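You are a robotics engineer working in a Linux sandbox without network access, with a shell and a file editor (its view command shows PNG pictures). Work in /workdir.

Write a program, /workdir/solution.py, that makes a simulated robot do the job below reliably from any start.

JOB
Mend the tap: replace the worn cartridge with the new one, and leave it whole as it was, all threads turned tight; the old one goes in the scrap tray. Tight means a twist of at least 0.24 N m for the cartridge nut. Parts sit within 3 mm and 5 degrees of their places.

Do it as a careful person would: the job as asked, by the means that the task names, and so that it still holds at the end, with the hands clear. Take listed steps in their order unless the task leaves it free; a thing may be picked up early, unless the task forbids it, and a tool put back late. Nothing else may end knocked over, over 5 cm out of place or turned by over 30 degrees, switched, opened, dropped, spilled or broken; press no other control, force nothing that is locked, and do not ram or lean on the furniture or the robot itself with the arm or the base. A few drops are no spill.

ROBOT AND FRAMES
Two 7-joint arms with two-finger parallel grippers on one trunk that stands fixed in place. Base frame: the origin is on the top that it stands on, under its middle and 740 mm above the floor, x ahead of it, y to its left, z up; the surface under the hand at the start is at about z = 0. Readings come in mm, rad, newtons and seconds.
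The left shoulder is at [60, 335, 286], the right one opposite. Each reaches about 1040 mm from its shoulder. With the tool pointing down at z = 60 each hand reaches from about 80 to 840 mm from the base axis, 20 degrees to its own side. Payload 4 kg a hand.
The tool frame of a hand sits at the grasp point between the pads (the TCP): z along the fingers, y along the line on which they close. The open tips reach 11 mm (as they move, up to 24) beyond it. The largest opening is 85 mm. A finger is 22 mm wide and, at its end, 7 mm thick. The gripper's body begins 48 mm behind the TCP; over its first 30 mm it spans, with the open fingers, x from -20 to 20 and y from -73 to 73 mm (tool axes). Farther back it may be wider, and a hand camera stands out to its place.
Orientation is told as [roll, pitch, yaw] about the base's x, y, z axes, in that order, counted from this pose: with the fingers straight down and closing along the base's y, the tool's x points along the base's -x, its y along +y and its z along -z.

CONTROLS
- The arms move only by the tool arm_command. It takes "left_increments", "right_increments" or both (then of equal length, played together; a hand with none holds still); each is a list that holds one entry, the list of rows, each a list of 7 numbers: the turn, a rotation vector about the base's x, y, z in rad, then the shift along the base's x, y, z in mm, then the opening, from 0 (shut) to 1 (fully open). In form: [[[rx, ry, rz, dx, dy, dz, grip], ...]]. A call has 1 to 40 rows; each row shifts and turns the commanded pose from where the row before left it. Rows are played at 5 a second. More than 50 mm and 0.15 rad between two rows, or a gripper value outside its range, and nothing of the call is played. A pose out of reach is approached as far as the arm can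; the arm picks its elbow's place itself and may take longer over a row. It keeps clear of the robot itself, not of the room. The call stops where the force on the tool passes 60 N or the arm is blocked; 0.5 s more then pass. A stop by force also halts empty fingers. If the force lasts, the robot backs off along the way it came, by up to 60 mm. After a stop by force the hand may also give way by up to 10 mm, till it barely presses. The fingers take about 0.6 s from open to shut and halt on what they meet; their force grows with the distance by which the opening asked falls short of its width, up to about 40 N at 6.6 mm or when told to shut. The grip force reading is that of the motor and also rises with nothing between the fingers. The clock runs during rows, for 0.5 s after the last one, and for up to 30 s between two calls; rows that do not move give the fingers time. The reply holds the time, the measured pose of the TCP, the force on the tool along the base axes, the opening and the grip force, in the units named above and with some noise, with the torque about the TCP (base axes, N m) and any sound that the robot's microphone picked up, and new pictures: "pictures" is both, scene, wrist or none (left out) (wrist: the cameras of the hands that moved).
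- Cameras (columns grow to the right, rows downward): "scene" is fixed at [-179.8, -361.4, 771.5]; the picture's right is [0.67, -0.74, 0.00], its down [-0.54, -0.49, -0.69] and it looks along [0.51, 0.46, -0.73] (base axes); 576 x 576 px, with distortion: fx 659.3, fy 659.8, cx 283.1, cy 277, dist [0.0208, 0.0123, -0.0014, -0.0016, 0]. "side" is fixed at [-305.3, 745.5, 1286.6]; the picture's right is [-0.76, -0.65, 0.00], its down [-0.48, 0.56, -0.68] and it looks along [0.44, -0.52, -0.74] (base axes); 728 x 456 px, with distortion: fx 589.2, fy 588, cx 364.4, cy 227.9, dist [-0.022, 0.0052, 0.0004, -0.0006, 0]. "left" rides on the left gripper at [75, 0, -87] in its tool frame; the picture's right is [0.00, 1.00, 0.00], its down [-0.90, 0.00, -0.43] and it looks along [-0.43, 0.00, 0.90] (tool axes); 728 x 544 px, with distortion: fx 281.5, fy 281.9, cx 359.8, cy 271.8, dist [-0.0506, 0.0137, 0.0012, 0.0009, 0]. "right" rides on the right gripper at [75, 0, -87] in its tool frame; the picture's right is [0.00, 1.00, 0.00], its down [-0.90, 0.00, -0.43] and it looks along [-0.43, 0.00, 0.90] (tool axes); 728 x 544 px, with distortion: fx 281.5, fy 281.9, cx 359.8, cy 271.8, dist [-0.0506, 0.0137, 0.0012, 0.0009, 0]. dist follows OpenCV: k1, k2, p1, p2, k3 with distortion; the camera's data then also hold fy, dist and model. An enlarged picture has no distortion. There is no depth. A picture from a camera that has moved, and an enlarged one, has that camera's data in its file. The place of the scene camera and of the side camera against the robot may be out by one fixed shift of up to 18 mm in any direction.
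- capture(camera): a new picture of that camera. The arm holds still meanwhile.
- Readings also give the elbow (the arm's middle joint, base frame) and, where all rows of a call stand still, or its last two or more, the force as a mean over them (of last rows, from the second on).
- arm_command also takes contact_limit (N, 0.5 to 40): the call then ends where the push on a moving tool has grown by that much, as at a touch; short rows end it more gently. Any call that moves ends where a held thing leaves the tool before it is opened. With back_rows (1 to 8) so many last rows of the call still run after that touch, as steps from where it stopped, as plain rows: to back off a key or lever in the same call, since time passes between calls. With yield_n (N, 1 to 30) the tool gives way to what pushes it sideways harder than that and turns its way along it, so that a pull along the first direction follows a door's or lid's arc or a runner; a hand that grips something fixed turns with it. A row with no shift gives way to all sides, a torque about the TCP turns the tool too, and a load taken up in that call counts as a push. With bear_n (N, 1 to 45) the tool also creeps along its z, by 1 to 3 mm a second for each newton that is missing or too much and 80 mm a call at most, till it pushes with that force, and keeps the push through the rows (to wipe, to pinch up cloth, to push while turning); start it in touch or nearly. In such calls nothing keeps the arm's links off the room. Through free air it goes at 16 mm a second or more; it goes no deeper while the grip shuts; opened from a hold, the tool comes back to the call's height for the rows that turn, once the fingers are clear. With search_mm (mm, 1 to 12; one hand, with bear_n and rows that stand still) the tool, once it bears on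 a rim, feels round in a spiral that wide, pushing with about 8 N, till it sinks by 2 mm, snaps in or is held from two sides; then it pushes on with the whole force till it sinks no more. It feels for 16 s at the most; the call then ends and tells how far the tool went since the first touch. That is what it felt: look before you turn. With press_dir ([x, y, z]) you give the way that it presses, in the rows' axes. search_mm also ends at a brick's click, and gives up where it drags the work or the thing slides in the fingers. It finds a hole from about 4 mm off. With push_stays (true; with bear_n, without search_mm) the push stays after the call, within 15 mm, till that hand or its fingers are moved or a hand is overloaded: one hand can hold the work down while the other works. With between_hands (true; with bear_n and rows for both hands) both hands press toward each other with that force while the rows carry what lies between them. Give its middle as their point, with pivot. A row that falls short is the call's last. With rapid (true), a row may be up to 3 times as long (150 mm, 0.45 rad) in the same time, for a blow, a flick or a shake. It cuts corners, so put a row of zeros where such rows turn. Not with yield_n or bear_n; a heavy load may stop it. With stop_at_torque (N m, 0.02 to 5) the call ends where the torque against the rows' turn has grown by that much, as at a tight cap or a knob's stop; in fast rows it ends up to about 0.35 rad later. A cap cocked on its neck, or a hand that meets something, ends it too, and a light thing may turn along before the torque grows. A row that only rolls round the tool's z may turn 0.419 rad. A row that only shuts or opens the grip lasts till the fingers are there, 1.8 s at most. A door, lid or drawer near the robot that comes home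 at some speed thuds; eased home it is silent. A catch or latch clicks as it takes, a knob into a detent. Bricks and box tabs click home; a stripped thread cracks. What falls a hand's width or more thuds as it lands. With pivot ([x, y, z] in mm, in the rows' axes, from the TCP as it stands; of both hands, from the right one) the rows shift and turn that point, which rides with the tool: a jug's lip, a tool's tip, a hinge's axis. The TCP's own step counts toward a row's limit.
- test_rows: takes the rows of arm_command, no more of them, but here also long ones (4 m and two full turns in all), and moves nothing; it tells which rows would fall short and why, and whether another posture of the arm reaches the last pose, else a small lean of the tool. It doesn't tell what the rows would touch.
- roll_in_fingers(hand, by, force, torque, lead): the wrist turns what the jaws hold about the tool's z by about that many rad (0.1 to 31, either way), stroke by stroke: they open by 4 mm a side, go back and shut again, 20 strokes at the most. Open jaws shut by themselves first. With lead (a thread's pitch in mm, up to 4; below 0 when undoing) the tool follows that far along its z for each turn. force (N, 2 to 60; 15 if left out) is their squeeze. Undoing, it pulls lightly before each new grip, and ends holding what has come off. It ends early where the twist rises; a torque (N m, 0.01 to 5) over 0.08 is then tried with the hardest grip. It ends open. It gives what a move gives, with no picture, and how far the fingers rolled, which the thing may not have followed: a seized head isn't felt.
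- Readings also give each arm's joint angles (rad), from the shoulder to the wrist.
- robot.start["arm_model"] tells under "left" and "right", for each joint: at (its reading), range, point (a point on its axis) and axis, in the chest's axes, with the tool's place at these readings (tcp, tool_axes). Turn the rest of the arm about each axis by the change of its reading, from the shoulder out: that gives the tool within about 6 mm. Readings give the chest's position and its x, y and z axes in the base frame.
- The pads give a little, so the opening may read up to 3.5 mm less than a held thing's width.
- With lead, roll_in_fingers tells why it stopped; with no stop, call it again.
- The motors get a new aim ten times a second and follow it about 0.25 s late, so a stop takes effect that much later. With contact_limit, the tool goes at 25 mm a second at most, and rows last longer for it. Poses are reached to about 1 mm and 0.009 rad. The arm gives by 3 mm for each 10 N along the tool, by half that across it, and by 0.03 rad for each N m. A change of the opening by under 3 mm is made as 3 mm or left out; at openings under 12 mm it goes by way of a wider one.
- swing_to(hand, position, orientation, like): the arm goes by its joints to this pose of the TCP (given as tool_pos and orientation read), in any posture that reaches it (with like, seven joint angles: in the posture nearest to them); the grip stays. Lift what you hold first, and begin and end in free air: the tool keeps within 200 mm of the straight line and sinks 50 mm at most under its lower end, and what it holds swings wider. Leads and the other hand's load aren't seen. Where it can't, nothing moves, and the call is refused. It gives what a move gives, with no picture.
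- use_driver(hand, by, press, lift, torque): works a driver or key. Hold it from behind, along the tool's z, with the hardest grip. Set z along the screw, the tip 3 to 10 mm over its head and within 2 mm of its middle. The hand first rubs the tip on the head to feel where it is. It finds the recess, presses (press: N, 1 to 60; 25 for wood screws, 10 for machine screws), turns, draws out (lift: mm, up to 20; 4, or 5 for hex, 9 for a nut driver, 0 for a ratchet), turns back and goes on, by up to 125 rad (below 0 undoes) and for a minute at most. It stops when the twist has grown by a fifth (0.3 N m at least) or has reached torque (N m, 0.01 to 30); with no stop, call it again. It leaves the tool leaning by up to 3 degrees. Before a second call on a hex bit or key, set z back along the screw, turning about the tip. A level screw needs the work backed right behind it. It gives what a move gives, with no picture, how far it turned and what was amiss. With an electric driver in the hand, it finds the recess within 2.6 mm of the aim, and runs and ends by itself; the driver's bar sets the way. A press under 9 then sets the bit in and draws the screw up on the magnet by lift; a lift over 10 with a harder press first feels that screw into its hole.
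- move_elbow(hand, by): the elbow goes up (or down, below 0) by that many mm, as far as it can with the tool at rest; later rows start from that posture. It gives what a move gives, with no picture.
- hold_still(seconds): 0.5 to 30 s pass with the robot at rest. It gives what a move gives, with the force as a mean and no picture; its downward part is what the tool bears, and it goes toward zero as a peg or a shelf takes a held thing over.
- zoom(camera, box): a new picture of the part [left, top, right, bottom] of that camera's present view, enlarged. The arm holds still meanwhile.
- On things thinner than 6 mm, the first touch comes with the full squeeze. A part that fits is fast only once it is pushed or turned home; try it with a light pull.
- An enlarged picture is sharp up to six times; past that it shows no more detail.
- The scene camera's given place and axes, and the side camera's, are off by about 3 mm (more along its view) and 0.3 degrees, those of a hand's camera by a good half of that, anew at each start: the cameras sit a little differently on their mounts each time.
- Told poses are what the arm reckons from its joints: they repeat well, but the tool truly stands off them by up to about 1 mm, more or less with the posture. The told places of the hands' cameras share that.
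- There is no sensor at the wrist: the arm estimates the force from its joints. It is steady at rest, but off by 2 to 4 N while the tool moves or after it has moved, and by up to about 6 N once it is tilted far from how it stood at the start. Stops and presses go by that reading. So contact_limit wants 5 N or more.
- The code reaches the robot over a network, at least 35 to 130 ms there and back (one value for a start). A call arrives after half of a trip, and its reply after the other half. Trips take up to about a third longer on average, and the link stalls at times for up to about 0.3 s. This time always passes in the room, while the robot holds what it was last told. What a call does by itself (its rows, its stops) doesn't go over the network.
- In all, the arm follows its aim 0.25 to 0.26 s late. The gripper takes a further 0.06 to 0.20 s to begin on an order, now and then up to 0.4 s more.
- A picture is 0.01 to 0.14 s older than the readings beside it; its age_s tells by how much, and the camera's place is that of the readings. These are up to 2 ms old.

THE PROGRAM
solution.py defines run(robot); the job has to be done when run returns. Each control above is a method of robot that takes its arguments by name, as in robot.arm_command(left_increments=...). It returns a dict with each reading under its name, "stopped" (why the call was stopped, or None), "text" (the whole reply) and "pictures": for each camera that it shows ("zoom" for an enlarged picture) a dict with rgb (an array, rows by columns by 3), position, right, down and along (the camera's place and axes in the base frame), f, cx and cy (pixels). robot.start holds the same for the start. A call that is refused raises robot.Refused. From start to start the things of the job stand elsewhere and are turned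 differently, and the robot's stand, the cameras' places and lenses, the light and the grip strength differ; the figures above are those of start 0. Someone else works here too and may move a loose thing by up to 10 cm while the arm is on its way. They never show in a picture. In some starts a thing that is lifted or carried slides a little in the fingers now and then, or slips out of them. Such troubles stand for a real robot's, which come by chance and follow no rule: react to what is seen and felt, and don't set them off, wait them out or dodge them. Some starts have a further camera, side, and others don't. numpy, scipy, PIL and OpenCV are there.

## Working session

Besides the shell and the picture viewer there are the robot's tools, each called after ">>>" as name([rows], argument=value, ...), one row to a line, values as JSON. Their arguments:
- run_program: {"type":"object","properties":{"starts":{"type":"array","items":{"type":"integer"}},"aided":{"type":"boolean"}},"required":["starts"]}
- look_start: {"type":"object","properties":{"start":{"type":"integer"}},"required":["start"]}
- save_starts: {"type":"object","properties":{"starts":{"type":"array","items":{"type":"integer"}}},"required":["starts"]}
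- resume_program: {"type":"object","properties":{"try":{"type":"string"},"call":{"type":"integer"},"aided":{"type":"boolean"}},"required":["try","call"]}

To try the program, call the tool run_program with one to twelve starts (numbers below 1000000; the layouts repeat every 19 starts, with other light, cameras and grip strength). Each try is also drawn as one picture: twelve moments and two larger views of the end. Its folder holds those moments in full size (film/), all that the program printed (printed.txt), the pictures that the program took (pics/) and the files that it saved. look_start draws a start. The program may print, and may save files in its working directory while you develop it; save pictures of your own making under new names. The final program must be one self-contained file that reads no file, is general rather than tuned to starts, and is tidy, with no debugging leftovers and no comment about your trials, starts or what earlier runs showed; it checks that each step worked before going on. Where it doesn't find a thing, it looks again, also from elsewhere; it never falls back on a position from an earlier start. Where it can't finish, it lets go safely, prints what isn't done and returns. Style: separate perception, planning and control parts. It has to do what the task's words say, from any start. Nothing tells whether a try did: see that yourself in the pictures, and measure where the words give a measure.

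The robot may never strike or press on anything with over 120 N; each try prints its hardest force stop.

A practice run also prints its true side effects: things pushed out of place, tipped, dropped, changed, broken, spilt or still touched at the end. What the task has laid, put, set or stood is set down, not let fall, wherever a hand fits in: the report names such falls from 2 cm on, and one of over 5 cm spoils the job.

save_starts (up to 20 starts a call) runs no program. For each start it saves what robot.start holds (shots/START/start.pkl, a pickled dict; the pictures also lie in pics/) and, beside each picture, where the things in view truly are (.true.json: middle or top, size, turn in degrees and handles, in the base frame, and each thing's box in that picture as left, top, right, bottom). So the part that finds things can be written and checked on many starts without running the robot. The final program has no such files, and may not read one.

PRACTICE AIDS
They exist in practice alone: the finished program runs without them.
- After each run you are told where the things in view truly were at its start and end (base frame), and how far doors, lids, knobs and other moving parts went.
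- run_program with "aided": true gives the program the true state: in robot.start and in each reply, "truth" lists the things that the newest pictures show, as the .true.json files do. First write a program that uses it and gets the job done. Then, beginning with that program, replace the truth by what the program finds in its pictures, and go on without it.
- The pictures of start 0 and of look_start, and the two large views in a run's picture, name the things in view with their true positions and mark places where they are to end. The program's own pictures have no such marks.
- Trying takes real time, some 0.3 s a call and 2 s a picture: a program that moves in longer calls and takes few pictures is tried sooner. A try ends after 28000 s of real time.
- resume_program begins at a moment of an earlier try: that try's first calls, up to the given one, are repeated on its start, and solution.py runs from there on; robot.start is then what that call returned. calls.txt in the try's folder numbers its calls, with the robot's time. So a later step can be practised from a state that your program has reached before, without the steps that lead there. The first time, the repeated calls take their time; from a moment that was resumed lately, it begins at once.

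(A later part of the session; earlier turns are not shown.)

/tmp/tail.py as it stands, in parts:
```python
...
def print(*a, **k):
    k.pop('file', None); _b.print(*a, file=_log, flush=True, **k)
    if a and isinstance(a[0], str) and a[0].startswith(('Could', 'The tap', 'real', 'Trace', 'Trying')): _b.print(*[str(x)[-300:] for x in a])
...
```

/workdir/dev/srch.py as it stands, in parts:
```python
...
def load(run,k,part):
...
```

```bash
cd /workdir && sed -n 1,420p src/60_task.py
```

```text
# ======================================================================================
# The job
# ======================================================================================

TRIES = 10
SURE = 0.35           # the support from which a fit is believed
PLAIN = 0.47          # and from which a search looks no further
NUT_TORQUE = 0.5      # N m, well over what counts as tight
SNAP_FORCES = 22, 27, 34   # N, tried in turn to push the dome cover and the lever home
STROKE = 4 * np.pi / 3     # rad that the hand turns the nut back with one grip
ENTRY = {NEW: 38, NUT: 17.3, DOME: 14, LEVER: 11.3}   # mm over its seat where a part first meets the tap
MOST_SKEW = {NEW: 6.5, LEVER: 3.3}   # degrees; the cartridge's pegs keep it nearer than its dots can show
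STANDS_PROUD = {NEW: 2.5, NUT: 7.5, DOME: 5, LEVER: 6}  # mm over its seat where it may come to rest unpushed


class Mender:
    def __init__(self, robot):
        self.robot = robot
        self.world = World()
        self.arms = {side: Arm(robot, side) for side in ("left", "right")}
        self.work_with("right")
        self.tap = None
        self.panorama = []
        self.surveyed = {}
        self.lost = {}
        self.vain_searches = self.nut_turns = 0

    def work_with(self, side):
        self.arm = self.arms[side]
        self.idle = next(arm for arm in self.arms.values() if arm is not self.arm)
        self.planner = Planner(self.world, self.arm.reach)

    def steps(self):
        return [("find the tap, the tray and the new cartridge", self.survey),
                ("take off the lever", lambda: self.put_aside(LEVER)),
                ("take off the dome cover", lambda: self.put_aside(DOME)),
                ("unscrew the nut", lambda: self.put_aside(NUT)),
                ("put the worn cartridge in the scrap tray", self.scrap),
                ("put in the new cartridge", lambda: self.put_on(NEW)),
                ("screw the nut tight", self.fasten),
                ("push on the dome cover", lambda: self.put_on(DOME)),
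                ("push on the lever", lambda: self.put_on(LEVER))]

    # ---- Getting about ----------------------------------------------------------------

    def travel(self, goal, *onward):
        """Takes the hand to the goal, if there is a way there and to the poses that come after it."""
        if self.arm.twisted and any(map(self.take_route, self.planner.perches()[:3])):
            self.arm.straighten()
        self.arm.raise_elbow()
        return self.take_route(goal, *onward)

    def take_route(self, goal, *onward):
        arm = self.arm
        for path in self.planner.routes(arm.pose, goal, arm.opening, arm.load):
            if arm.reaches([*path, *onward]):
                arm.follow(path)
                return True
        arm.reach.barred.append(goal)
        return False

    def make_way(self, *places, gain=40):
        """Swings the idle arm away from the tap and the places, where that gains it so many mm."""
        idle, places = self.idle, [self.tap[:3, 3], *places]
        busy = np.vstack([spaced(p, self.arm.reach.shoulder, 50) for p in places] + places)
        self.mind(idle, self.arm)
        try:
            for goal in Planner(self.world, idle.reach).restings(idle.pose, busy, gain)[:4]:
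                path = idle.reach.arc(idle.pose, goal)
                if idle.reaches(path):
                    idle.follow(path)
                    break
        finally:
            self.mind(self.arm, idle)

    def mind(self, moving, still):
        """Notes where one arm stands still, for the other to keep away from it."""
        self.world.places[OTHER_HAND] = still.pose
        wrist = backed(still.pose, still.reach.hand)[:3, 3]
        moving.reach.other_arm = np.linspace(still.reach.shoulder, wrist, 8)[:, :2]

    def persist(self, step):
        """Runs the step till it ends without a mishap."""
        self.arm.reach.barred.clear()
        for _ in range(TRIES):
            try:
                if step() is not False:
                    return
            except Mishap as mishap:
                print(f"Trying again: {mishap}.")
                self.recover()
        raise Stuck(f"it did not work in {TRIES} tries")

    def recover(self):
        """Leaves the hand empty and in free air; a part that was in it is to be looked for."""
        arm = self.arm
        for _ in range(2):
            if arm.holding:
                try:
                    arm.feel(line(arm.pose, raised(arm.pose, np.clip(230 - arm.pose[2, 3], 1, STAND_OFF)), 10))
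                    self.park(self.planner.parking(arm.load.part, self.tap))
                    return
                except Mishap as mishap:
                    print(f"Could not set it aside: {mishap}.")
        self.lower_load()
        if arm.load:
            self.lost[arm.load.part] = carry(arm.pose @ arm.load.pose, arm.load.part.pivot)
        arm.let_go(max(arm.opening + 8, 30))
        arm.feel(line(arm.pose, backed(arm.pose, np.clip(260 - arm.pose[2, 3], 1, STAND_OFF))))

    def lower_load(self):
        """Lowers what the hand holds till it rests on something."""
        arm = self.arm
        if arm.holding:
            drop = carry(arm.pose @ arm.load.pose, arm.load.part.skin)[:, 2].min()
            with contextlib.suppress(Mishap):
                arm.feel(line(arm.pose, raised(arm.pose, -drop), 3), contact_limit=7)

    # ---- Survey -----------------------------------------------------------------------

    def survey(self):
        views = [arm.first_view for arm in self.arms.values()]
        for view in views:
            self.world.table.add(view)
        self.tap = find_tap(views)
        if self.tap is None:
            self.tap = self.explore(views, find_tap, "tap")
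        self.place_tap(views)
        picture = self.robot.start["pictures"]["scene"]
        tray = find_box(TRAY, "red", [*views, View(picture, pose(), white_balance(picture))], [])
        places = [self.tap[:3, 3], *blue_spots(views)[:1]]
        if tray is not None:
            places.append(tray[:3, 3])
            self.world.table.leave_out(TRAY, tray)
        self.work_with(choose_side(self.robot.start, places))
        self.persist(lambda: self.rest_idle_arm(places))
        self.persist(self.circle_the_tap)
        self.place_tap(self.panorama)
        fixtures = {BLOCK: find_box(BLOCK, "wood", self.panorama, self.world.others()),
                    LEAFLET: find_leaflet(self.tap, self.panorama, self.world.others())}
        self.world.places.update({shape: T for shape, T in fixtures.items() if T is not None})
        self.find_tray(list(self.panorama))
        for shape, T in self.world.others(OTHER_HAND):
            self.world.table.leave_out(shape, T)
        self.surveyed, self.lost[NEW] = dict(self.world.places), None
        self.persist(lambda: self.search(NEW))
        self.surveyed[NEW] = self.world.places[NEW]
        self.world.table.leave_out(NEW, self.world.places[NEW])

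    def find_tray(self, views):
        self.world.places[TRAY] = self.explore(
            views, lambda views: find_box(TRAY, "red", views, self.world.others()), "scrap tray")

    def place_tap(self, views):
        self.world.places.update({SLAB: self.tap, BODY: self.tap})
        self.world.places.update({part: self.seat(part) for part in (WORN, NUT, DOME, LEVER)})
        self.world.places[SPOUT] = find_spout(self.tap, views)
        self.world.table.leave_out(SLAB, self.tap)

    def seat(self, part):
        return raised(self.tap, part.seat)

    def explore(self, views, find, name):
        """Adds views from new places over the table till `find` gives something."""
        for _ in range(10):
            found = find(views)
            if found is not None:
                return found
            goal = self.planner.lookout([view.hand for view in views])
            if goal is None:
                break
            if self.travel(goal):
                views.append(self.arm.look())
                self.world.table.add(views[-1])
        raise Stuck(f"the {name} is nowhere to be seen")

    def map_round(self, T):
        for goal in self.planner.viewpoints(T[:3, 3] * (1, 1, 0), 270, 4):
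            if self.travel(goal):
                self.world.table.add(self.arm.look())

    def rest_idle_arm(self, places):
        """Draws the idle arm in toward its shoulder and swings it away from the work as far as it sees room."""
        idle = self.idle
        idle.straighten()
        radius, azimuth, _, yaw = idle.reach.polar(idle.pose)[:4]
        idle.follow(idle.reach.arc(idle.pose, idle.reach.from_polar([min(radius, 280), azimuth, 440, yaw, 0, 0, 0])))
        for _ in range(4):
            self.world.table.add(idle.look())
            self.make_way(*places, gain=5)

    def circle_the_tap(self):
        """Turns the hand over the tap, high for the lie of the table and low for the lever's
        dots, which tell how the camera sits on the hand and just where the tap's axis is."""
        arm, sightings, panorama = self.arm, [], []
        dots = carry(self.seat(LEVER), LEVER.dots.mean(0))
        arm.go(raised(arm.pose, max(1, 350 - arm.pose[2, 3])), 30)
        arm.straighten()
        first = np.sign(arm.reach.posture(arm.pose)[3])
        tour = [(330, roll) for roll in (2.4, 1.2, 0, -1.2, -2.4)] + [(225, roll) for roll in (-2.3, -0.8, 0.8, 2.3)]
        for z, roll in tour:
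            goal = arm.reach.over(np.r_[dots[:2], z], first * roll)
            while np.isinf(arm.reach.strain(goal)) and goal[2, 3] > 230:
                goal = raised(goal, -10)
            if not panorama:
                arm.follow(arm.reach.arc(arm.pose, raised(goal, 20)))
            arm.follow(arm.reach.arc(arm.pose, goal))
            if z > 300:
                panorama.append(arm.look())
                self.world.table.add(panorama[-1])
            view = arm.look_at(dots, 25)
            sightings += [(view, pixels) for pixels, T in dot_pairs(view) if apart(T, self.seat(LEVER))[0] < 15][:1]
        if len(sightings) < 6:
            raise Mishap("the lever's dots don't show")
        arm.slant, axis, misfit = calibrate(sightings)
        if misfit > 0.6:
            raise Mishap("the views of the lever's dots disagree")
        for view in panorama:
            view.place(view.told @ arm.slant)
        slab = refine(SLAB, self.tap, panorama, self.world.others(SLAB), STANDING, np.eye(3), 5)
        self.tap, self.panorama = upright(np.r_[axis, 0], yaw_of(slab.pose)), panorama

    # ---- Finding a part ---------------------------------------------------------------

    def look_at(self, part, T):
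        return self.arm.look_at(carry(T, part.middle), part.radius + 10)

    def lose(self, part, why):
        self.lost[part] = carry(self.world.places.pop(part), part.pivot)
        raise Mishap(why)

    def sight(self, part, standing=True):
        """Fits the part where it is believed to be, from where the hand is; else it is lost."""
        T, others = self.world.places[part], self.world.others(part)
        views = [self.look_at(part, T)]
        fit = (locate_standing if standing and tilt_of(T) < 1e-3 else locate_near)(part, T, views, others)
        if fit.support < SURE:
            self.lose(part, f"the {part.name} is not where it was")
        return nearest_alike(part, fit.pose, T)

    def search(self, part):
        """Looks for a lost part till it is plainly seen, or else takes the best of what was seen."""
        self.arm.jaws(WIDEST)
        best = NO_FIT
        for fit in self.candidates(part, self.lost[part]):
            best = max(best, fit, key=lambda fit: fit.support)
            if best.support >= PLAIN:
                break
        if best.support < SURE:
            self.vain_searches += 1
            raise (Mishap if self.vain_searches < 3 else Stuck)(f"the {part.name} was not found")
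        self.world.places[part] = self.world.at_rest(part, best.pose)
        del self.lost[part]

    def candidates(self, part, last):
        """Fits of a part that was last at the given point, at one likely spot after the other."""
        if last is not None and norm(last[:2] - self.tap[:2, 3]) < 30 and last[2] > 85:
            yield self.examine(part, self.seat(part)[:3, 3] + part.pivot, part.seat + np.arange(0, 42, 3.0))
        tried = []
        for spot in self.likely_spots(part, last):
            if all(norm(spot[:2] - other[:2]) > 12 for other in tried):
                tried.append(spot)
                levels = self.world.levels_near(spot)
                yield self.examine(part, np.r_[spot[:2], levels[-1] + 15], levels)

    def likely_spots(self, part, last):
        """Where the part was last; then what has changed since the survey, as seen from the places
        of the survey and at last from others."""
        if last is None:
            yield from blue_spots(self.panorama)[:2]
        elif last[2] < 70:
            yield last
        known = [(shape, T) for shape, T in (*self.world.others(), *self.surveyed.items())
                 if isinstance(shape, Part) and shape is not part or shape in (BODY, SPOUT)]
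        pairs = []
        for least, views in ((0.1, self.panorama[::2]), (0.04, self.panorama[1::2])):
            pairs += [(before, self.arm.look()) for before in views if self.travel(before.hand)]
            latest = [now for _, now in pairs]
            moved, places = self.moved_tray(latest), self.world.resting_places(self.tap[:3, 3])
            yield from blue_spots(latest)[:1] if part is NEW else []
            yield from changed_spots(pairs, known + moved, places, least)
        visited = [view.hand for view in self.panorama]
        for _ in range(4):
            visited.append(self.planner.lookout(visited))
            if visited[-1] is None:
                break
            if self.travel(visited[-1]):
                now = self.arm.look()
                before = min(self.panorama, key=lambda view: norm(view.eye - now.eye))
                yield from changed_spots([(before, now)], self.world.others(), places, 0.12)[:2]

    def moved_tray(self, views):
        """Notes where the views show the tray; lists its walls if they have moved since the survey."""
        T, before = find_box(TRAY, "red", views, self.world.others(TRAY)), self.surveyed[TRAY]
        if T is None or apart(T, before)[0] < 3 and abs(wrap(yaw_of(T) - yaw_of(before), np.pi)) < 0.04:
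            return []
        self.world.places[TRAY] = T
        return [(TRAY_WALLS, T)]

    def examine(self, part, spot, levels):
        """Looks at a spot from several sides, and fits the part to what lies there."""
        views = []
        self.make_way(spot)
        for goal in self.planner.viewpoints(spot, 130, 3):
            if self.travel(goal):
                views.append(self.arm.look_at(spot, part.radius + 28))
        fit = locate_anyhow(part, spot, levels, views, self.world.others(part)) if len(views) > 1 else NO_FIT
        if fit.support < SURE or fit.pose[2, 3] < 80 and self.world.overlaps(part, fit.pose):
            return NO_FIT
        return fit if has_its_colour(part, fit.pose, views) else NO_FIT

    def check_load(self):
        """Sees how the part sits in the fingers now; tells whether that is as before."""
        arm = self.arm
        part, before = arm.load
        view = self.look_at(part, arm.pose @ before)
        fit = locate_held(part, view.hand @ before, view)
        if fit.support < SURE:
            raise Mishap(f"it does not show how the {part.name} sits in the fingers")
        arm.load = Load(part, nearest_alike(part, inverse(view.hand) @ fit.pose, before))
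        return alike(before, arm.load.pose, 2.5, 0.06)

    def check_tray(self):
        """Sees from over the tray whether it is still there, and else finds it anew."""
        arm = self.arm
        T, others = self.world.places.pop(TRAY), self.world.others(TRAY)
        others.append((arm.load.part, arm.pose @ arm.load.pose))
        fit = locate(TRAY, [T], lattice(ticks_within(6, 3), ticks_within(6, 3), [0]), [arm.look()], others, STANDING, 3)
        if fit.support > 0.25 and apart(fit.pose, T)[0] < 6:
            self.world.places[TRAY] = T
            return True
        arm.go(raised(arm.pose, 280 - arm.pose[2, 3]))
        self.find_tray([arm.look()])
        return False

    # ---- Handling a part --------------------------------------------------------------

    def approach(self, part, targets, pitch=np.pi):
        """Goes to stand off from the best grasp that takes the part to one of the targets; gives that grasp."""
        for _ in range(TRIES):
            grasp = self.planner.grasp(part, self.world.places[part], targets, pitch)
            if grasp is None:
                break
            hand = self.world.places[part] @ grasp.pose
            if self.travel(backed(hand, STAND_OFF), hand):
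                return grasp
        return None

    def take_hold(self, part, grasp):
        """Shuts the fingers on the part ahead. None if it has moved and needs a new plan."""
        arm = self.arm
        believed = self.world.places[part]
        arm.jaws(grasp.width + grasp.gap)
        T = self.world.places[part] = self.world.at_rest(part, self.sight(part))
        distance, angle = apart(T, believed)
        cramped = np.isinf(self.planner.tightness(part, T, grasp._replace(reserve=grasp.reserve - 2)))
        if distance > 5 or angle > 0.15 or cramped:
            return None
        hand = T @ grasp.pose
        arm.go(backed(hand, 32))
        try:
            arm.go(hand, 5, contact_limit=9)
        except Mishap:
            self.lose(part, f"the fingers met something on their way round the {part.name}")
        arm.settle(hand)
        arm.jaws(0)
        if not -7 < arm.opening - grasp.width < 2.5:
            self.lose(part, f"the fingers did not close on the {part.name} as they should")
        held = inverse(arm.pose) @ T
        return Load(part, shifted(held, -EY * carry(held, part.pivot)[1]))

    def pick(self, part, grasp):
        """Takes the part and lifts it clear; tells False if it had moved and needs a new plan."""
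        arm = self.arm
        load = self.take_hold(part, grasp)
        if not load:
            return False
        if part is NUT and self.sits_level(NUT):
            self.unscrew(grasp.width)
        del self.world.places[part]
        arm.load, hand = load, arm.pose
        out = self.planner.way_out(hand, arm.opening, load)
        path = line(hand, raised(hand, STAND_OFF) if out is None else out, 3)
        arm.follow(path[:5] + path[-1:4:-3][::-1])
        self.check_load()
        return True

    def grip_nut_anew(self, width, way):
        """Moves the grip on by whole flats, so that the wrist can then turn a full stroke that way."""
        arm = self.arm
        hand = arm.pose
        back = way * FLATS[1] * np.floor((way * arm.reach.posture(hand)[3] + 2.5) / FLATS[1])
        arm.jaws(width + JAW_GAP)
        arm.roll(-back)
        arm.raise_elbow()
        arm.settle(hand_down(np.r_[self.tap[:2, 3], hand[2, 3]], yaw_of(hand) - back))
        arm.jaws(0)

    def screw_down(self, width):
        """Turns the held nut on, stroke by stroke; tells whether it came to stand against the full twist."""
        arm = self.arm
        for _ in range(9):
            for angle, pitch, pace in ((STROKE, THREAD_PITCH, 0.15), (0.4, 0, 0.04)):
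                self.grip_nut_anew(width, -1)
                roll = arm.reach.posture(arm.pose)[3]
                stop = arm.roll(-angle, pitch, pace, stop_at_torque=NUT_TORQUE)
                self.nut_turns += (roll - arm.reach.posture(arm.pose)[3]) / (2 * np.pi)
                if not stop:
                    break
            else:
                return True
        return False

    def unscrew(self, width):
        """Turns the held nut back, stroke by stroke, till a light pull takes it off its thread."""
        arm = self.arm
        for _ in range(9):
            self.grip_nut_anew(width, 1)
            hand, lead = arm.pose, THREAD_PITCH * STROKE / (2 * np.pi)
            arm.feel([raised(hand, 1)])
```

```bash
cd /workdir && sed -n 420,760p src/60_task.py
```

```text
            arm.feel([raised(hand, 1)])
            if arm.roll(STROKE, THREAD_PITCH):
                raise Mishap("the nut does not turn")
            low = arm.pose[2, 3]
            if not arm.feel(line(arm.pose, raised(arm.pose, 7), 1.5), contact_limit=9) and arm.pose[2, 3] > low + 4.5:
                return
            arm.feel([raised(arm.pose, hand[2, 3] + lead - arm.pose[2, 3])])
        raise Mishap("the nut does not come off its thread")

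    def placing(self, targets):
        """The best of the targets for the load as it is held, or None."""
        load = self.arm.load
        placing = self.planner.placing(load.part, Grasp(inverse(load.pose), self.arm.opening, 0.3), targets)
        return placing and placing[1]

    def head_for(self, targets, height):
        """Carries the load to stand off from the best target that there is a way to; gives that target."""
        arm = self.arm
        for _ in range(2 * TRIES):
            target = self.placing(targets())
            if target is None:
                break
            if apart(arm.pose @ arm.load.pose, raised(target, height))[0] < 20:
                return target
            hand = target @ inverse(arm.load.pose)
            if self.travel(backed(hand, STAND_OFF), hand) and self.check_load():
                if targets != self.planner.scrapping or self.check_tray():
                    return target
        raise Mishap(f"the {arm.load.part.name} can't be put there as it is held")

    def bring_over(self, targets, height):
        """Carries the load to so many mm over the best of the targets, and gives that target."""
        arm = self.arm
        for _ in range(5):
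            target = self.head_for(targets, height)
            over = raised(target, height)
            arm.go(over @ inverse(arm.load.pose), 5, contact_limit=12)
            self.check_load()
            distance, angle = apart(arm.pose @ arm.load.pose, over)
            if distance < 2 and angle < 0.06:
                arm.settle(over @ inverse(arm.load.pose))
                return target
        raise Mishap(f"the {arm.load.part.name} keeps sliding in the fingers")

    def lower_to(self, target, force=6):
        """Lowers the load gently till it rests; gives how far over the target that is."""
        arm = self.arm
        arm.feel(line(arm.pose, raised(target, -2) @ inverse(arm.load.pose), 2), contact_limit=force)
        return (arm.pose @ arm.load.pose)[2, 3] - target[2, 3]

    def lower_into(self, seats):
        """Lowers the load into one of its seats, afresh where it catches; gives the pose it rests in."""
        arm, part = self.arm, self.arm.load.part
        for force in (6, 8, 9):
            target = self.bring_over(seats, ENTRY[part] + 8)
            proud = self.lower_to(target, force)
            if proud < STANDS_PROUD[part]:
                return raised(target, proud if part is NUT else 0)
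            arm.go(raised(arm.pose, ENTRY[part] + 8 - proud), 4)
        raise Mishap(f"the {part.name} stopped {proud:.1f} mm short of its seat")

    def release(self, T):
        self.world.places[self.arm.load.part] = T
        self.arm.let_go(self.arm.opening + JAW_GAP)
        self.arm.go(backed(self.arm.pose, STAND_OFF))

    def set_down(self, targets):
        """Puts the load on the best of the targets; if it has to go there tipped, it is to be looked for."""
        part = self.arm.load.part
        target = self.bring_over(targets, 12)
        if self.lower_to(target) > 3:
            raise Mishap(f"the {part.name} met something on its way down")
        if tilt_of(target) > 0.05:
            self.release(target)
            self.lost[part] = carry(self.world.places.pop(part), part.pivot)
        else:
            level = max(z for z in self.world.levels_near(target[:3, 3]) if z < target[2, 3] + 1)
            self.release(raised(target, level - target[2, 3]))
            self.world.places[part] = self.sight(part)

    def park(self, spots):
        self.set_down(lambda: spots)

    def fetch(self, part, targets, pitch=np.pi):
        """Picks the part up so that it can go to one of the targets. Where one grasp can't do
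        that, it stands the part on the table instead, and tells False."""
        if part in self.lost:
            self.search(part)
        self.make_way(*(self.world.places[thing][:3, 3] for thing in ((part, TRAY) if part is WORN else (part,))))
        grasp = self.approach(part, targets(), pitch)
        if grasp:
            return self.pick(part, grasp)
        if on_its_side(part, self.world.places[part]) and self.stroke(part, self.planner.topplings(part)):
            return False
        spots = self.planner.parking(part, self.tap)
        if spots and tilt_of(self.world.places[part]) > 2:  # to turn it over, the hand needs room to lie down
            self.map_round(spots[0].pose)
            spots = self.planner.parking(part, self.tap)
        grasp = self.approach(part, spots)
        if grasp is None:
            self.make_room(part, spots)
        elif self.pick(part, grasp):
            self.park(spots)
        return False

    def make_room(self, part, spots):
        """For a part that can't be taken where it lies: maps the table round it more fully, and
        if that shows no way either, drags the part into the open."""
        T = self.world.places[part]
        self.map_round(T)
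        self.world.table.leave_out(part, T)
        if not self.approach(part, spots) and not self.stroke(part, self.planner.drags(part, spots)):
            raise Stuck(f"there is no way to take hold of the {part.name}")

    def stroke(self, part, strokes):
        """Draws the part along in the first of the strokes that there is a way to; tells whether there was one."""
        arm = self.arm
        for hand, shift in () if self.on_tap(part) else strokes:
            arm.jaws(DRAG_OPENING)
            if self.travel(backed(hand, STAND_OFF), hand, shifted(hand, shift)):
                self.lost[part] = carry(shifted(self.world.places.pop(part), shift), part.pivot)
                arm.go(backed(hand, 10))
                arm.feel(line(arm.pose, hand, 2) + line(hand, raised(hand, -12), 2), contact_limit=7)
                arm.drag(shift)
                arm.go(backed(arm.pose, STAND_OFF))
                return True
        return False

    # ---- The steps --------------------------------------------------------------------

    def put_aside(self, part):
        def step():
            if part in self.lost:
                self.search(part)
            if not self.on_tap(part):
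                return True
            if self.fetch(part, lambda: self.planner.parking(part, self.tap), 0.01):
                self.park(self.planner.parking(part, self.tap))
            return False

        self.persist(step)

    def scrap(self):
        def step():
            if WORN in self.lost:
                self.search(WORN)
            in_tray = carry(inverse(self.world.places[TRAY]) @ self.world.places[WORN], WORN.middle)
            if np.all(np.abs(in_tray) < (55, 40, 45)):
                return True
            if self.fetch(WORN, self.planner.scrapping):
                self.set_down(self.planner.scrapping)
            return False

        self.persist(step)

    def put_on(self, part):
        def seats():
            turns = np.arange(0, 2 * np.pi, np.pi / 6) if part in (NUT, DOME) else [0]
            return [Target(self.seat(part) @ upright((0, 0, 0), a), 0.5 * (a > 0)) for a in turns]

        def step():
            if not self.fetch(part, seats, 0.3):
                return False
            self.arm.snapped = False
            T = self.lower_into(seats)
            if part is LEVER:
                self.arm.press(SNAP_FORCES[0])
            self.release(T)
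            if part in (DOME, LEVER):
                self.snap_home(part)
            self.check_seated(part)

        self.persist(step)

    def snap_home(self, part):
        """Pushes on the part's top with both fingertips till it is heard to snap."""
        arm = self.arm
        for force in SNAP_FORCES:
            if arm.snapped:
                return
            top = raised(self.seat(part), part.solids[0].rims[:, 1].max() + tip_reach(22))
            hand = min((top @ hand_down((0, 0, 0), a) for a in (0, np.pi)), key=arm.reach.strain)
            arm.jaws(22)
            if self.travel(raised(hand, 40), hand):
                arm.go(raised(hand, STANDS_PROUD[part] + 2))
                arm.feel(line(arm.pose, hand, 1.5), contact_limit=6)
                arm.press(force)
                arm.go(raised(hand, STAND_OFF))
        if not arm.snapped:
            raise Mishap(f"the {part.name} has not snapped home")

    def check_seated(self, part):
        """Sees that the part sits in the tap, and the right way round. What has snapped home is level."""
        self.arm.jaws(max(self.arm.opening, 60))
        T = self.world.places[part] = self.sight(part, standing=part in (DOME, LEVER))
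        askew = abs(wrap(yaw_of(T) - yaw_of(self.tap))) > np.radians(MOST_SKEW.get(part, 180))
        if askew or not self.sits_level(part):
            raise Mishap(f"the {part.name} is not in its seat")
        if part is not NUT:
            self.world.places[part] = self.seat(part)

    def fasten(self):
        def step():
            if NUT in self.lost:
                self.search(NUT)
            if not self.sits_level(NUT):
                self.put_on(NUT)
                self.nut_turns = 0
            grasp = self.approach(NUT, [Target(self.world.places[NUT])], 0.01)
            if not grasp or not self.take_hold(NUT, grasp):
                return False
            tight = self.screw_down(grasp.width)
            self.arm.let_go(grasp.width + JAW_GAP)
            self.arm.go(backed(self.arm.pose, STAND_OFF))
            if tight and self.nut_turns > THREAD_TURNS - 0.5:
                self.world.places[NUT] = self.seat(NUT)
                return True
            print("Trying again: the nut has not run down its whole thread.")
            self.put_aside(NUT)
            return False

        self.persist(step)

    def sits_level(self, part):
        off = inverse(self.seat(part)) @ self.world.places[part]
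        return tilt_of(off) < 0.075 and norm(off[:2, 3]) < 3 and -3 < off[2, 3] < STANDS_PROUD[part]

    def on_tap(self, part):
        T = self.world.places[part]
        return norm(T[:2, 3] - self.tap[:2, 3]) < 45 and T[2, 3] > 70

    def stand_clear(self):
        if self.arm.load:
            self.recover()
        self.arm.feel(line(self.arm.pose, raised(self.arm.pose, max(1, 300 - self.arm.pose[2, 3]))))


def nearest_alike(part, T, like):
    """Of the poses in which the part is the same as at T, the one nearest to `like`."""
    if part.dots is not None:
        return T
    spin = yaw_of(inverse(T) @ like)
    return T @ upright((0, 0, 0), spin - wrap(spin, part.period) if part.period else spin)


def run(robot):
    mender = Mender(robot)
    steps = mender.steps()
    for done, (name, step) in enumerate(steps):
        try:
            step()
        except (Stuck, Mishap) as trouble:
            print(f"Could not {name}: {trouble}.")
            print("Not done: " + "; ".join(name for name, _ in steps[done:]) + ".")
            break
    else:
        print("The tap is mended.")
    try:
        mender.stand_clear()
    except Mishap as mishap:
        print(f"Could not draw the hand clear: {mishap}.")
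```

```bash
cd /workdir && grep -n "class Reach" -A135 src/40_plan.py
```

```text
54:class Reach:
55-    """A rough model of one arm, with its elbow up. It keeps away from the ground-plan points
56-    in `other_arm` and from the `barred` poses, which it has turned out not to reach."""
57-
58-    def __init__(self, start, side):
59-        model = start["arm_model"][side]
60-        joints = np.array(model["point"])
61-        self.shoulder = joints[1] + start["chest position"]
62-        self.upper, self.fore, self.hand = norm(np.diff([*joints[1::2], model["tcp"]], axis=0))
63-        self.sense = np.sign(model["axis"][0][2])
64-        self.other_arm, self.barred = np.zeros((0, 2)), []
65-
66-    def forearm(self, T):
67-        """The wrist's place, and the forearm's direction toward it."""
68-        span = T[:3, 3] - self.hand * T[:3, 2] - self.shoulder
69-        stretch, azimuth = norm(span), np.arctan2(span[1], span[0])
70-        cosine = (self.fore ** 2 + stretch ** 2 - self.upper ** 2) / (2 * self.fore * stretch)
71-        rise = np.arcsin(span[2] / stretch) - np.arccos(np.clip(cosine, -1, 1))
72-        return self.shoulder + span, np.r_[np.cos(rise) * np.array([np.cos(azimuth), np.sin(azimuth)]), np.sin(rise)]
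73-
74-    def posture(self, T):
75-        """The arm's stretch, the azimuth of its plane, and the wrist's bend and roll."""
76-        wrist, forearm = self.forearm(T)
77-        span = wrist - self.shoulder
78-        stretch, azimuth = norm(span), np.arctan2(span[1], span[0])
79-        hinge = np.cross(forearm, T[:3, 2])
80-        bend = np.arctan2(norm(hinge), forearm @ T[:3, 2])
81-        if hinge[1] * np.cos(azimuth) < hinge[0] * np.sin(azimuth):
82-            bend = -bend
83-        return stretch, azimuth, bend, np.arctan2(hinge @ T[:3, 0], -hinge @ T[:3, 1])
84-
85-    def strain(self, T):
86-        """How awkward the pose is for the arm; endless where it is out of reach."""
87-        stretch, _, bend, roll = self.posture(T)
88-        if not (252 < stretch < self.upper + self.fore - 10 and 0.1 < bend < 1.98 and abs(roll) < 2.65):
89-            return np.inf
90-        elbow_room = self.elbow_room(T)
91-        if elbow_room < 0 or any(alike(T, B, 12, 0.25) for B in self.barred):
92-            return np.inf
93-        return (0.3 * (roll / 2.65) ** 4 + (max(0, 330 - stretch, stretch - 640, 60 - elbow_room) / 100) ** 2
94-                + 2 * (stretch < 268 or bend < 0.25))
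95-
96-    def gap_to_other_arm(self, points):
97-        """How much nearer to the other arm a wrist over each of the points may come."""
98-        return np.min(norm(points[:, None, :2] - self.other_arm), 1, initial=1e3) - 135
99-
100-    def elbow_room(self, T):
101-        return self.gap_to_other_arm(carry(T, [(0, 0, -170), (0, 0, -self.hand)])).min()
102-
103-    def polar(self, T):
104-        """The pose as radius, azimuth and height about the shoulder, unwrapped yaw and lean."""
105-        x, y = T[:2, 3] - self.shoulder[:2]
106-        lean = lean_of(T)
107-        yaw = yaw_of(pose(axes=turn(-lean, 1) @ T[:3, :3]))
108-        _, azimuth, _, roll = self.posture(T)
109-        about = azimuth + np.pi + roll
110-        return np.r_[np.hypot(x, y), np.arctan2(y, x), T[2, 3], about + wrap(yaw - about), lean]
111-
112-    def from_polar(self, c):
113-        at = np.r_[self.shoulder[:2] + c[0] * np.array([np.cos(c[1]), np.sin(c[1])]), c[2]]
114-        return pose(at, turn(c[4:], 1) @ turn(EZ, c[3]) @ DOWN)
115-
116-    def over(self, at, roll):
117-        """The hand pointing down at a place, with the wrist at that roll."""
118-        x, y = at[:2] - self.shoulder[:2]
119-        return hand_down(at, np.arctan2(y, x) + np.pi + roll)
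120-
121-    def arc(self, a, b):
122-        """Poses from a to b round the shoulder, turning the way that the wrist can."""
123-        return self.sweep(self.polar(a), self.polar(b))
124-
125-    def sweep(self, ca, cb):
126-        gaps = np.abs(cb - ca)
127-        length = norm(gaps[:3] * (1, max(ca[0], cb[0]), 1))
128-        count = max(1, int(np.ceil(max(length / 38, (gaps[3] + norm(gaps[4:])) / 0.138))))
129-        return [self.from_polar(c) for c in np.linspace(ca, cb, count + 1)[1:]]
130-
131-    def detour(self, a, b, turned, outward):
132-        """The arc bent outward in its middle, where that share of the hand's turn is done."""
133-        ca, cb = self.polar(a), self.polar(b)
134-        if (turned, outward) == DETOURS[0]:
135-            return self.sweep(ca, cb)
136-        via = (ca + cb) / 2
137-        via[0] += outward
138-        via[3:] = ca[3:] + turned * (cb[3:] - ca[3:])
139-        via[3] += (0.5 - turned) * (cb[1] - ca[1])
140-        return self.sweep(ca, via) + self.sweep(via, cb)
141-
142-
143-class World:
144-    """Where the things are believed to be."""
145-
146-    def __init__(self):
147-        self.places = {shape: pose() for shape in (TRUNK, *ARM_FEET)}
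148-        self.table = TableMap()
149-
150-    def others(self, *but):
151-        return [(shape, T) for shape, T in self.places.items() if shape not in but]
152-
153-    def distance(self, points, but=(), cap=32.0):
154-        """How far each point is from the nearest thing, up to cap."""
155-        gaps = np.full(len(points), cap)
156-        centre = points.mean(0)
157-        spread = norm(points - centre).max()
158-        for shape, T in self.others(*but):
159-            if norm(carry(T, shape.middle) - centre) < spread + shape.radius + cap:
160-                own = carry(inverse(T), points)
161-                near = np.flatnonzero(np.all(np.abs(own - shape.middle) < shape.size / 2 + cap, 1))
162-                if len(near):
163-                    gaps[near] = np.minimum(gaps[near], shape.distance(own[near]))
164-        return gaps
165-
166-    def clearance(self, shape, T, but=()):
167-        points = carry(T, shape.skin)
168-        return min(self.distance(points, but).min(), (points[:, 2] - self.table.height(points)).min())
169-
170-    def overlaps(self, part, T):
171-        points = carry(T, part.skin)
172-        return min(self.distance(points, [part]).min(), points[:, 2].min()) < -4.5
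173-
174-    def slides(self, part, shift):
175-        """Whether the part can slide by the shift without meeting anything or going over an edge."""
176-        T = self.places[part]
177-        level = carry(T, part.skin)[:, 2].min()
178-        under = carry(T, part.pivot) * (1, 1, 0) + shift + circle_edge(18, level - 3, 14)[:, :3]
179-        gaps = [self.clearance(part, S, [part]) for S in line(raised(T, 3), shifted(T, shift + 3 * EZ), 8)]
180-        return min(gaps) > -1 and (level < 10 or self.distance(under, [part]).max() < 0)
181-
182-    def resting_places(self, middle):
183-        """Points all over the table and what is on it, where a small part could lie."""
184-        places = middle + lattice(ticks_within(650, 6), ticks_within(650, 6), [12])
185-        places[:, 2] += self.table.height(places)
186-        for shape, top in TOPS:
187-            if shape in self.places:
188-                on_top = carry(inverse(self.places[shape]), places * (1, 1, 0) + (top - 1) * EZ)
189-                places[shape.distance(on_top) < 0, 2] = top + 12
```

```bash
cd /workdir && ls; ls -d tries/* 2>/dev/null | tail -20; cat dev/tail.py
```

```text
build.sh
dev
m.png
m2.png
mk.sh
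mont.py
pics
runs
shots
solution.py
src
start0

# ---------------------------------------------------------------- development only
import sys as _sys, time as _time, pickle as _pickle, traceback as _tb
np.set_printoptions(precision=2, suppress=True, linewidth=220)
import builtins as _b
_log = open('log.txt', 'w')
def print(*a, **k):
    k.pop('file', None); _b.print(*a, file=_log, flush=True, **k)
    if a and isinstance(a[0], str) and a[0].startswith(('Could', 'The tap', 'real', 'Trace', 'Trying')): _b.print(*[str(x)[-300:] for x in a])
FOOT0, FOOT1 = ARM_FEET
_G = globals(); _n = [0]; _ctx = {}
def _name(s): return next((k for k in ('LEVER','DOME','NUT','NEW','WORN','SLAB','BLOCK','TRAY','SPOUT','BODY','TRUNK','LEAFLET','FOOT0','FOOT1','OTHER_HAND') if _G[k] is s), '?')
def _P(T): return '(%.2f %.2f %.2f|y%.1f t%.1f)' % (*T[:3,3], np.degrees(yaw_of(T)), np.degrees(min(tilt_of(T),np.pi-tilt_of(T)) if T[2,2]<-.999 else tilt_of(T)))
def _draw(view, shape, T, others):
    im = np.ascontiguousarray(np.clip(view.rgb,0,255).astype(np.uint8))
    e = seen_edges(view, shape, T, others, 9)
    for u, v in view.project(carry(T, e[:, :3])): cv2.circle(im, (int(u*8), int(v*8)), 12, (0,255,0), -1, cv2.LINE_AA, 3)
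    return im
def _wrap_loc(fn):
    f = _G[fn]
    def g(part, *a, **k):
        t0=_time.time(); r = f(part, *a, **k); _n[0] += 1
        views = [x for x in a if isinstance(x, View)] or [x for x in a if isinstance(x, list) and x and isinstance(x[0], View)][0]
        others = next((x for x in a if isinstance(x, list) and x and isinstance(x[0], tuple)), [])
        extra = ''
        if fn == 'locate_held':
            h0, h1 = inverse(views[0].hand) @ a[0], inverse(views[0].hand) @ r.pose
            extra = 'moved %s %s' % (carry(h1,part.pivot)-carry(h0,part.pivot), np.degrees(rotation_between(h0, h1)))
        print('  #%d %s %s %s s=%.2f %s [%.1fs]' % (_n[0], fn[7:], _name(part), _P(r.pose), r.support, extra, _time.time()-t0))
        cv2.imwrite('f%02d_%s_%s.jpg' % (_n[0], fn[7:], _name(part)), np.hstack([cv2.resize(_draw(v, part, r.pose, others), (546,408), interpolation=cv2.INTER_AREA) for v in views])[..., ::-1], [1, 80])
        _pickle.dump(dict(fn=fn, part=_name(part), args=[x for x in a if isinstance(x, np.ndarray) or (isinstance(x,list) and x and isinstance(x[0],(int,float)))], others=[(_name(s), T) for s, T in others], views=[v._src for v in views], result=tuple(r)), open('f%02d.pkl' % _n[0], 'wb'))
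        return r
    _G[fn] = g
for _f in ('locate_standing','locate_near','locate_held','locate_anyhow'): _wrap_loc(_f)
_vi = View.__init__
def _vinit(self, picture, slant, balance=1.0, opening=None):
    _vi(self, picture, slant, balance, opening)
    self._src = dict(picture={k: v for k, v in picture.items() if k != 'rgb'}, slant=slant, balance=balance, opening=opening, jpg=cv2.imencode('.jpg', picture['rgb'], [1, 96])[1])
View.__init__ = _vinit
_call = Arm.call
def _c(self, control, **a):
    r = _call(self, control, **a); _ctx['calls'] = _ctx.get('calls', 0) + 1
    ex = [l for l in self.reading['text'].split('\n') if l and not l.startswith(('left_','right_','t:','chest','stop')) and 'joints allow' not in l]
    opts = {k: v for k, v in a.items() if 'increments' not in k and k != 'hand'}
    if opts or r or ex or VERBOSE:
        print('    t%.0f %s %s %s w%.1f F%s q%s %s %s' % (self.reading['t'], self.side[0] + ' ' + control[:4], opts, _P(self.pose), self.opening, self.read('wrist_force'), self.read('joint angles'), (r or '')[:100], [e[:150] for e in ex] or ''))
    return r
Arm.call = _c
def _wrap_m(cls, fn, show):
    f = getattr(cls, fn)
    def g(self, *a, **k):
        t0=_time.time(); r = f(self, *a, **k); print(' ', fn, show(self, a, r), '[%.1fs]' % (_time.time()-t0)); return r
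    setattr(cls, fn, g)
_wrap_m(Planner, 'grasp', lambda s, a, r: (_name(a[0]), r and ('w%.0f p%.0f c%.1f' % (r.width, np.degrees(r.pitch), r.cost), _P(s.world.places[a[0]] @ r.pose))))
_wrap_m(Planner, 'parking', lambda s, a, r: (len(r), sorted({(round(t.pose[0,3]), round(t.pose[1,3]), round(float(t.cost),1)) for t in r}, key=lambda x: x[2])[:3]))
_wrap_m(Mender, 'lower_to', lambda s, a, r: '%.2f %s' % (r, _P(s.arm.pose @ s.arm.load.pose)))
def _map(s):
    h = s.world.table.ceiling; im = cv2.applyColorMap(np.clip(h/400*255,0,255).astype(np.uint8), cv2.COLORMAP_JET); im = cv2.resize(im, None, fx=4, fy=4, interpolation=0)
    for sh, T in s.world.others():
        for p in carry(T, sh.skin): cv2.circle(im, (int((p[1]+900)*.4), int((p[0]+300)*.4)), 0, (255,255,255))
    for a in s.arms.values():
        cv2.line(im, *[(int((p[1]+900)*.4), int((p[0]+300)*.4)) for p in (a.reach.shoulder, a.pose[:3,3])], (255,0,255), 2)
    cv2.imwrite('map.png', im[::-1, ::-1])
    return s.arm.side, _P(s.tap), {_name(k): _P(T) for k, T in s.world.others() if _name(k) in ('TRAY','BLOCK','NEW','SPOUT','LEAFLET')}
_wrap_m(Mender, 'survey', lambda s, a, r: _map(s))
_travel = Mender.travel
def _tr(self, goal, *onward):
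    t0 = _time.time(); r = _travel(self, goal, *onward)
    if not r: print('  travel failed', _P(self.arm.pose), '->', _P(goal), 'routes', len(list(itertools.islice(self.planner.routes(self.arm.pose, goal, self.arm.opening, self.arm.load), 4))), _ctx.get('test', '')[:200], '[%.1fs]' % (_time.time()-t0))
    return r
Mender.travel = _tr
_cal = calibrate
def calibrate(s):
    r = _cal(s); print('  calibrate', len(s), r[0][:3,3], np.degrees(rotation_between(pose(), r[0])), r[1], '%.2f' % r[2]); return r
class _Pk(_pickle.Pickler):
    def persistent_id(self, o):
        if isinstance(o, Shape): return _name(o) if _name(o) != '?' else None
        if o is _ctx.get('robot'): return 'robot'
class _Un(_pickle.Unpickler):
    def persistent_load(self, k): return _ctx['robot'] if k == 'robot' else _G[k]
    def find_class(self, m, n): return _G[n] if n in _G and isinstance(_G[n], type) and not m.startswith(('numpy', 'builtins')) else super().find_class(m, n)
class _Count:
    def __init__(self, r): self._r, self.start, self.Refused, self.n = r, r.start, r.Refused, 0
    def __getattr__(self, k):
        f = getattr(self._r, k)
        def g(**a):
            self.n += 1; r = f(**a)
            if k == 'test_rows': _ctx['test'] = r['text']
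            if r.get('t', 0) > self.start.get('t', 0) + CAP: raise KeyboardInterrupt('time cap')
            return r
        return g
import types as _types
_mod = _types.ModuleType('devsol'); _mod.__dict__.update(_G); _sys.modules['devsol'] = _mod
for _o in list(_G.values()):
    if isinstance(_o, type) and _o.__module__ == __name__: _o.__module__ = 'devsol'
_steps = Mender.steps
def _msteps(self):
    out = []
    for k, (name, step) in enumerate(_steps(self)):
        def g(k=k, name=name, step=step):
            if RESUME and k <= RESUME[1]:
                if k == RESUME[1]:
                    self.__dict__.update(_Un(open(RESUME[0] + '/state%d.pkl' % k, 'rb')).load())
                    self.surveyed = dict(self.surveyed); self.vain_searches = 0
                    for a in self.arms.values(): a.reading = self.robot.start
                return
            step()
            for v in self.panorama + [a.first_view for a in self.arms.values()]: v.blurs = {}
            if SAVE: _Pk(open('state%d.pkl' % k, 'wb')).dump(self.__dict__)
            print('== step %d done (%s) call %d t=%.0f' % (k, name, self.robot.n, self.arm.reading['t']))
        out.append((name, g))
    return out
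Mender.steps = _msteps
_mi = Mender.__init__
def _minit(self, robot):
    if RESUME: self.robot = robot
    else: _mi(self, robot)
Mender.__init__ = _minit
RESUME = None
SAVE = True
CAP = 2000
_run = run
VERBOSE = True
def run(robot):
    t0 = _time.time()
    robot = _ctx['robot'] = _Count(robot)
    try: _run(robot)
    except (Exception, KeyboardInterrupt): print('Traceback', _tb.format_exc())
    import resource
    print('real %.0fs cpu %.0fs calls %d mem %d MB' % (_time.time()-t0, _time.process_time(), _ctx.get('calls', 0), resource.getrusage(resource.RUSAGE_SELF).ru_maxrss / 1024))
FORCE_DRAG = False
_ap = Mender.approach; _forced = {}
def _app(self, part, targets, pitch=np.pi):
    if FORCE_DRAG and not self.on_tap(part) and _forced.get(part, 0) < 3:
        _forced[part] = _forced.get(part, 0) + 1; return None
    return _ap(self, part, targets, pitch)
Mender.approach = _app
```

```bash
cd /workdir && ls runs | tail -5; python3 - <<'E'
import pickle,glob,numpy as np
np.set_printoptions(precision=2,suppress=True,linewidth=200)
seen={}
for f in sorted(glob.glob('shots/*/start.pkl'), key=lambda s:int(s.split('/')[1])):
    n=int(f.split('/')[1]); s=pickle.load(open(f,'rb'))
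    print(n,n%19,'L',np.array(s['left_joint angles']),np.array(s['left_tool_pos']),'R',np.array(s['right_joint angles']),np.array(s['right_tool_pos']))
print(s['arm_model']['right']['range'])
print(np.array(s['arm_model']['right']['axis']))
E
```

```text
050_start89
050_start90
050_start91
050_start92
050_start93
0 0 L [-0.05  0.2  -0.52  1.49  0.1   1.47  2.67] [418.2 192.  359.5] R [ 0.21  0.12 -0.45  1.4   0.05  1.63  2.49] [ 353.7 -129.3  414.2]
1 1 L [ 0.7  -0.16  0.26  1.61  0.04  1.68  2.7 ] [293.2 236.1 426.9] R [ 0.68  0.19  0.01  1.4  -0.    1.56  2.47] [366.3 -84.6 385.4]
2 2 L [ 2.07 -0.42  1.59  1.46  0.42  1.66  2.7 ] [431. 331. 394.] R [ 0.46  0.21 -0.29  1.41  0.06  1.53  2.4 ] [367.8 -79.  374.6]
3 3 L [ 0.66  0.82 -0.07  0.61  0.05  1.71  2.45] [540.4 -57.7 310.3] R [-0.34  0.07  0.29  1.62 -0.02  1.46 -2.51] [ 343.4 -524.6  359.7]
4 4 L [ 0.38  0.62 -0.3   0.87  0.18  1.67  2.53] [540.1  60.1 352.2] R [ 1.98 -0.5   1.19  1.65  0.46  1.68  2.36] [ 364.  -281.4  385.7]
5 5 L [ 0.41  0.02 -0.12  1.59  0.    1.53  2.62] [335.7 169.  385.1] R [ 0.58  0.09 -0.    1.36  0.    1.69  2.56] [ 351.1 -135.5  433. ]
6 6 L [ 0.5  -0.09  0.06  1.62  0.01  1.61  2.7 ] [311.3 210.6 407.3] R [ 0.41  0.19 -0.32  1.4   0.06  1.56  2.42] [365.2 -90.5 386.2]
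7 7 L [ 0.43  0.01 -0.1   1.57  0.    1.55  2.62] [336.  169.9 391.6] R [-0.01  0.28 -0.61  1.4   0.16  1.51  2.55] [ 431.9 -158.7  363.1]
8 8 L [ 1.11 -0.21  0.56  1.62  0.11  1.69  2.59] [291.8 237.8 427.8] R [ 0.68  0.31 -0.11  1.48  0.03  1.36  2.35] [375.2 -30.8 309.8]
9 9 L [ 0.56  0.48 -0.18  1.03  0.08  1.63  2.42] [460.1  17.8 367.8] R [-0.08  0.    0.14  1.46  0.    1.68 -2.92] [ 367.9 -399.7  430.5]
10 10 L [-0.15  0.16  0.54  1.41 -0.08  1.59 -2.46] [379.  538.5 397.5] R [ 0.85  0.35  0.06  1.32 -0.02  1.46  2.35] [376.5   1.9 337.8]
11 11 L [-0.2   0.23 -0.7   1.55  0.15  1.42  2.63] [415.1 197.2 342. ] R [ 0.26  0.15 -0.43  1.45  0.06  1.56  2.45] [ 357.8 -115.6  389. ]
12 12 L [ 0.1   0.12  0.69  1.39 -0.08  1.66 -2.56] [380.  498.3 420.8] R [ 0.84  0.39  0.    1.35 -0.    1.4   2.31] [375.6  20.6 310.8]
13 13 L [ 0.65 -0.07  0.18  1.61  0.01  1.59  2.67] [318.4 200.3 403.2] R [ 0.33  0.16 -0.37  1.43  0.06  1.57  2.45] [ 360.1 -109.6  391. ]
14 14 L [ 0.82  0.51 -0.21  0.81  0.11  1.83  2.17] [369.7 -70.8 424. ] R [ 1.54 -0.45  0.96  1.75  0.37  1.66  2.55] [ 317.9 -331.3  386.3]
15 15 L [-0.62  0.37 -1.04  1.46  0.32  1.49  2.72] [460.1 289.7 347.3] R [ 0.41  0.38 -0.24  1.19  0.09  1.58  2.5 ] [453.2 -80.8 372.5]
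16 16 L [ 0.4   0.16 -0.3   1.4   0.04  1.58  2.45] [361.7 104.  396.3] R [ 0.48 -0.03 -0.01  1.57  0.    1.6   2.65] [ 327.2 -186.1  406.5]
17 17 L [ 0.45  0.65 -0.23  0.83  0.13  1.68  2.53] [541.1  41.6 346.7] R [ 2.1  -0.61  1.21  1.75  0.56  1.62  2.21] [ 369.4 -273.8  344.5]
18 18 L [ 0.82  0.52 -0.21  0.8   0.11  1.83  2.16] [369.3 -71.9 425.3] R [-0.24  0.02  0.21  1.65 -0.01  1.47 -2.69] [ 352.9 -468.3  366.3]
[[-3.05433, 3.05433], [-2.19911, 2.19911], [-3.05433, 3.05433], [0.03491, 2.53073], [-3.05433, 3.05433], [-2.04204, 2.04204], [-3.05433, 3.05433]]
[[ 0.    0.    1.  ]
 [ 0.24  0.97  0.  ]
 [-0.02  0.   -1.  ]
 [ 0.44  0.9  -0.  ]
 [-0.9   0.43  0.1 ]
 [ 0.44  0.9   0.  ]
 [-0.   -0.    1.  ]]
```

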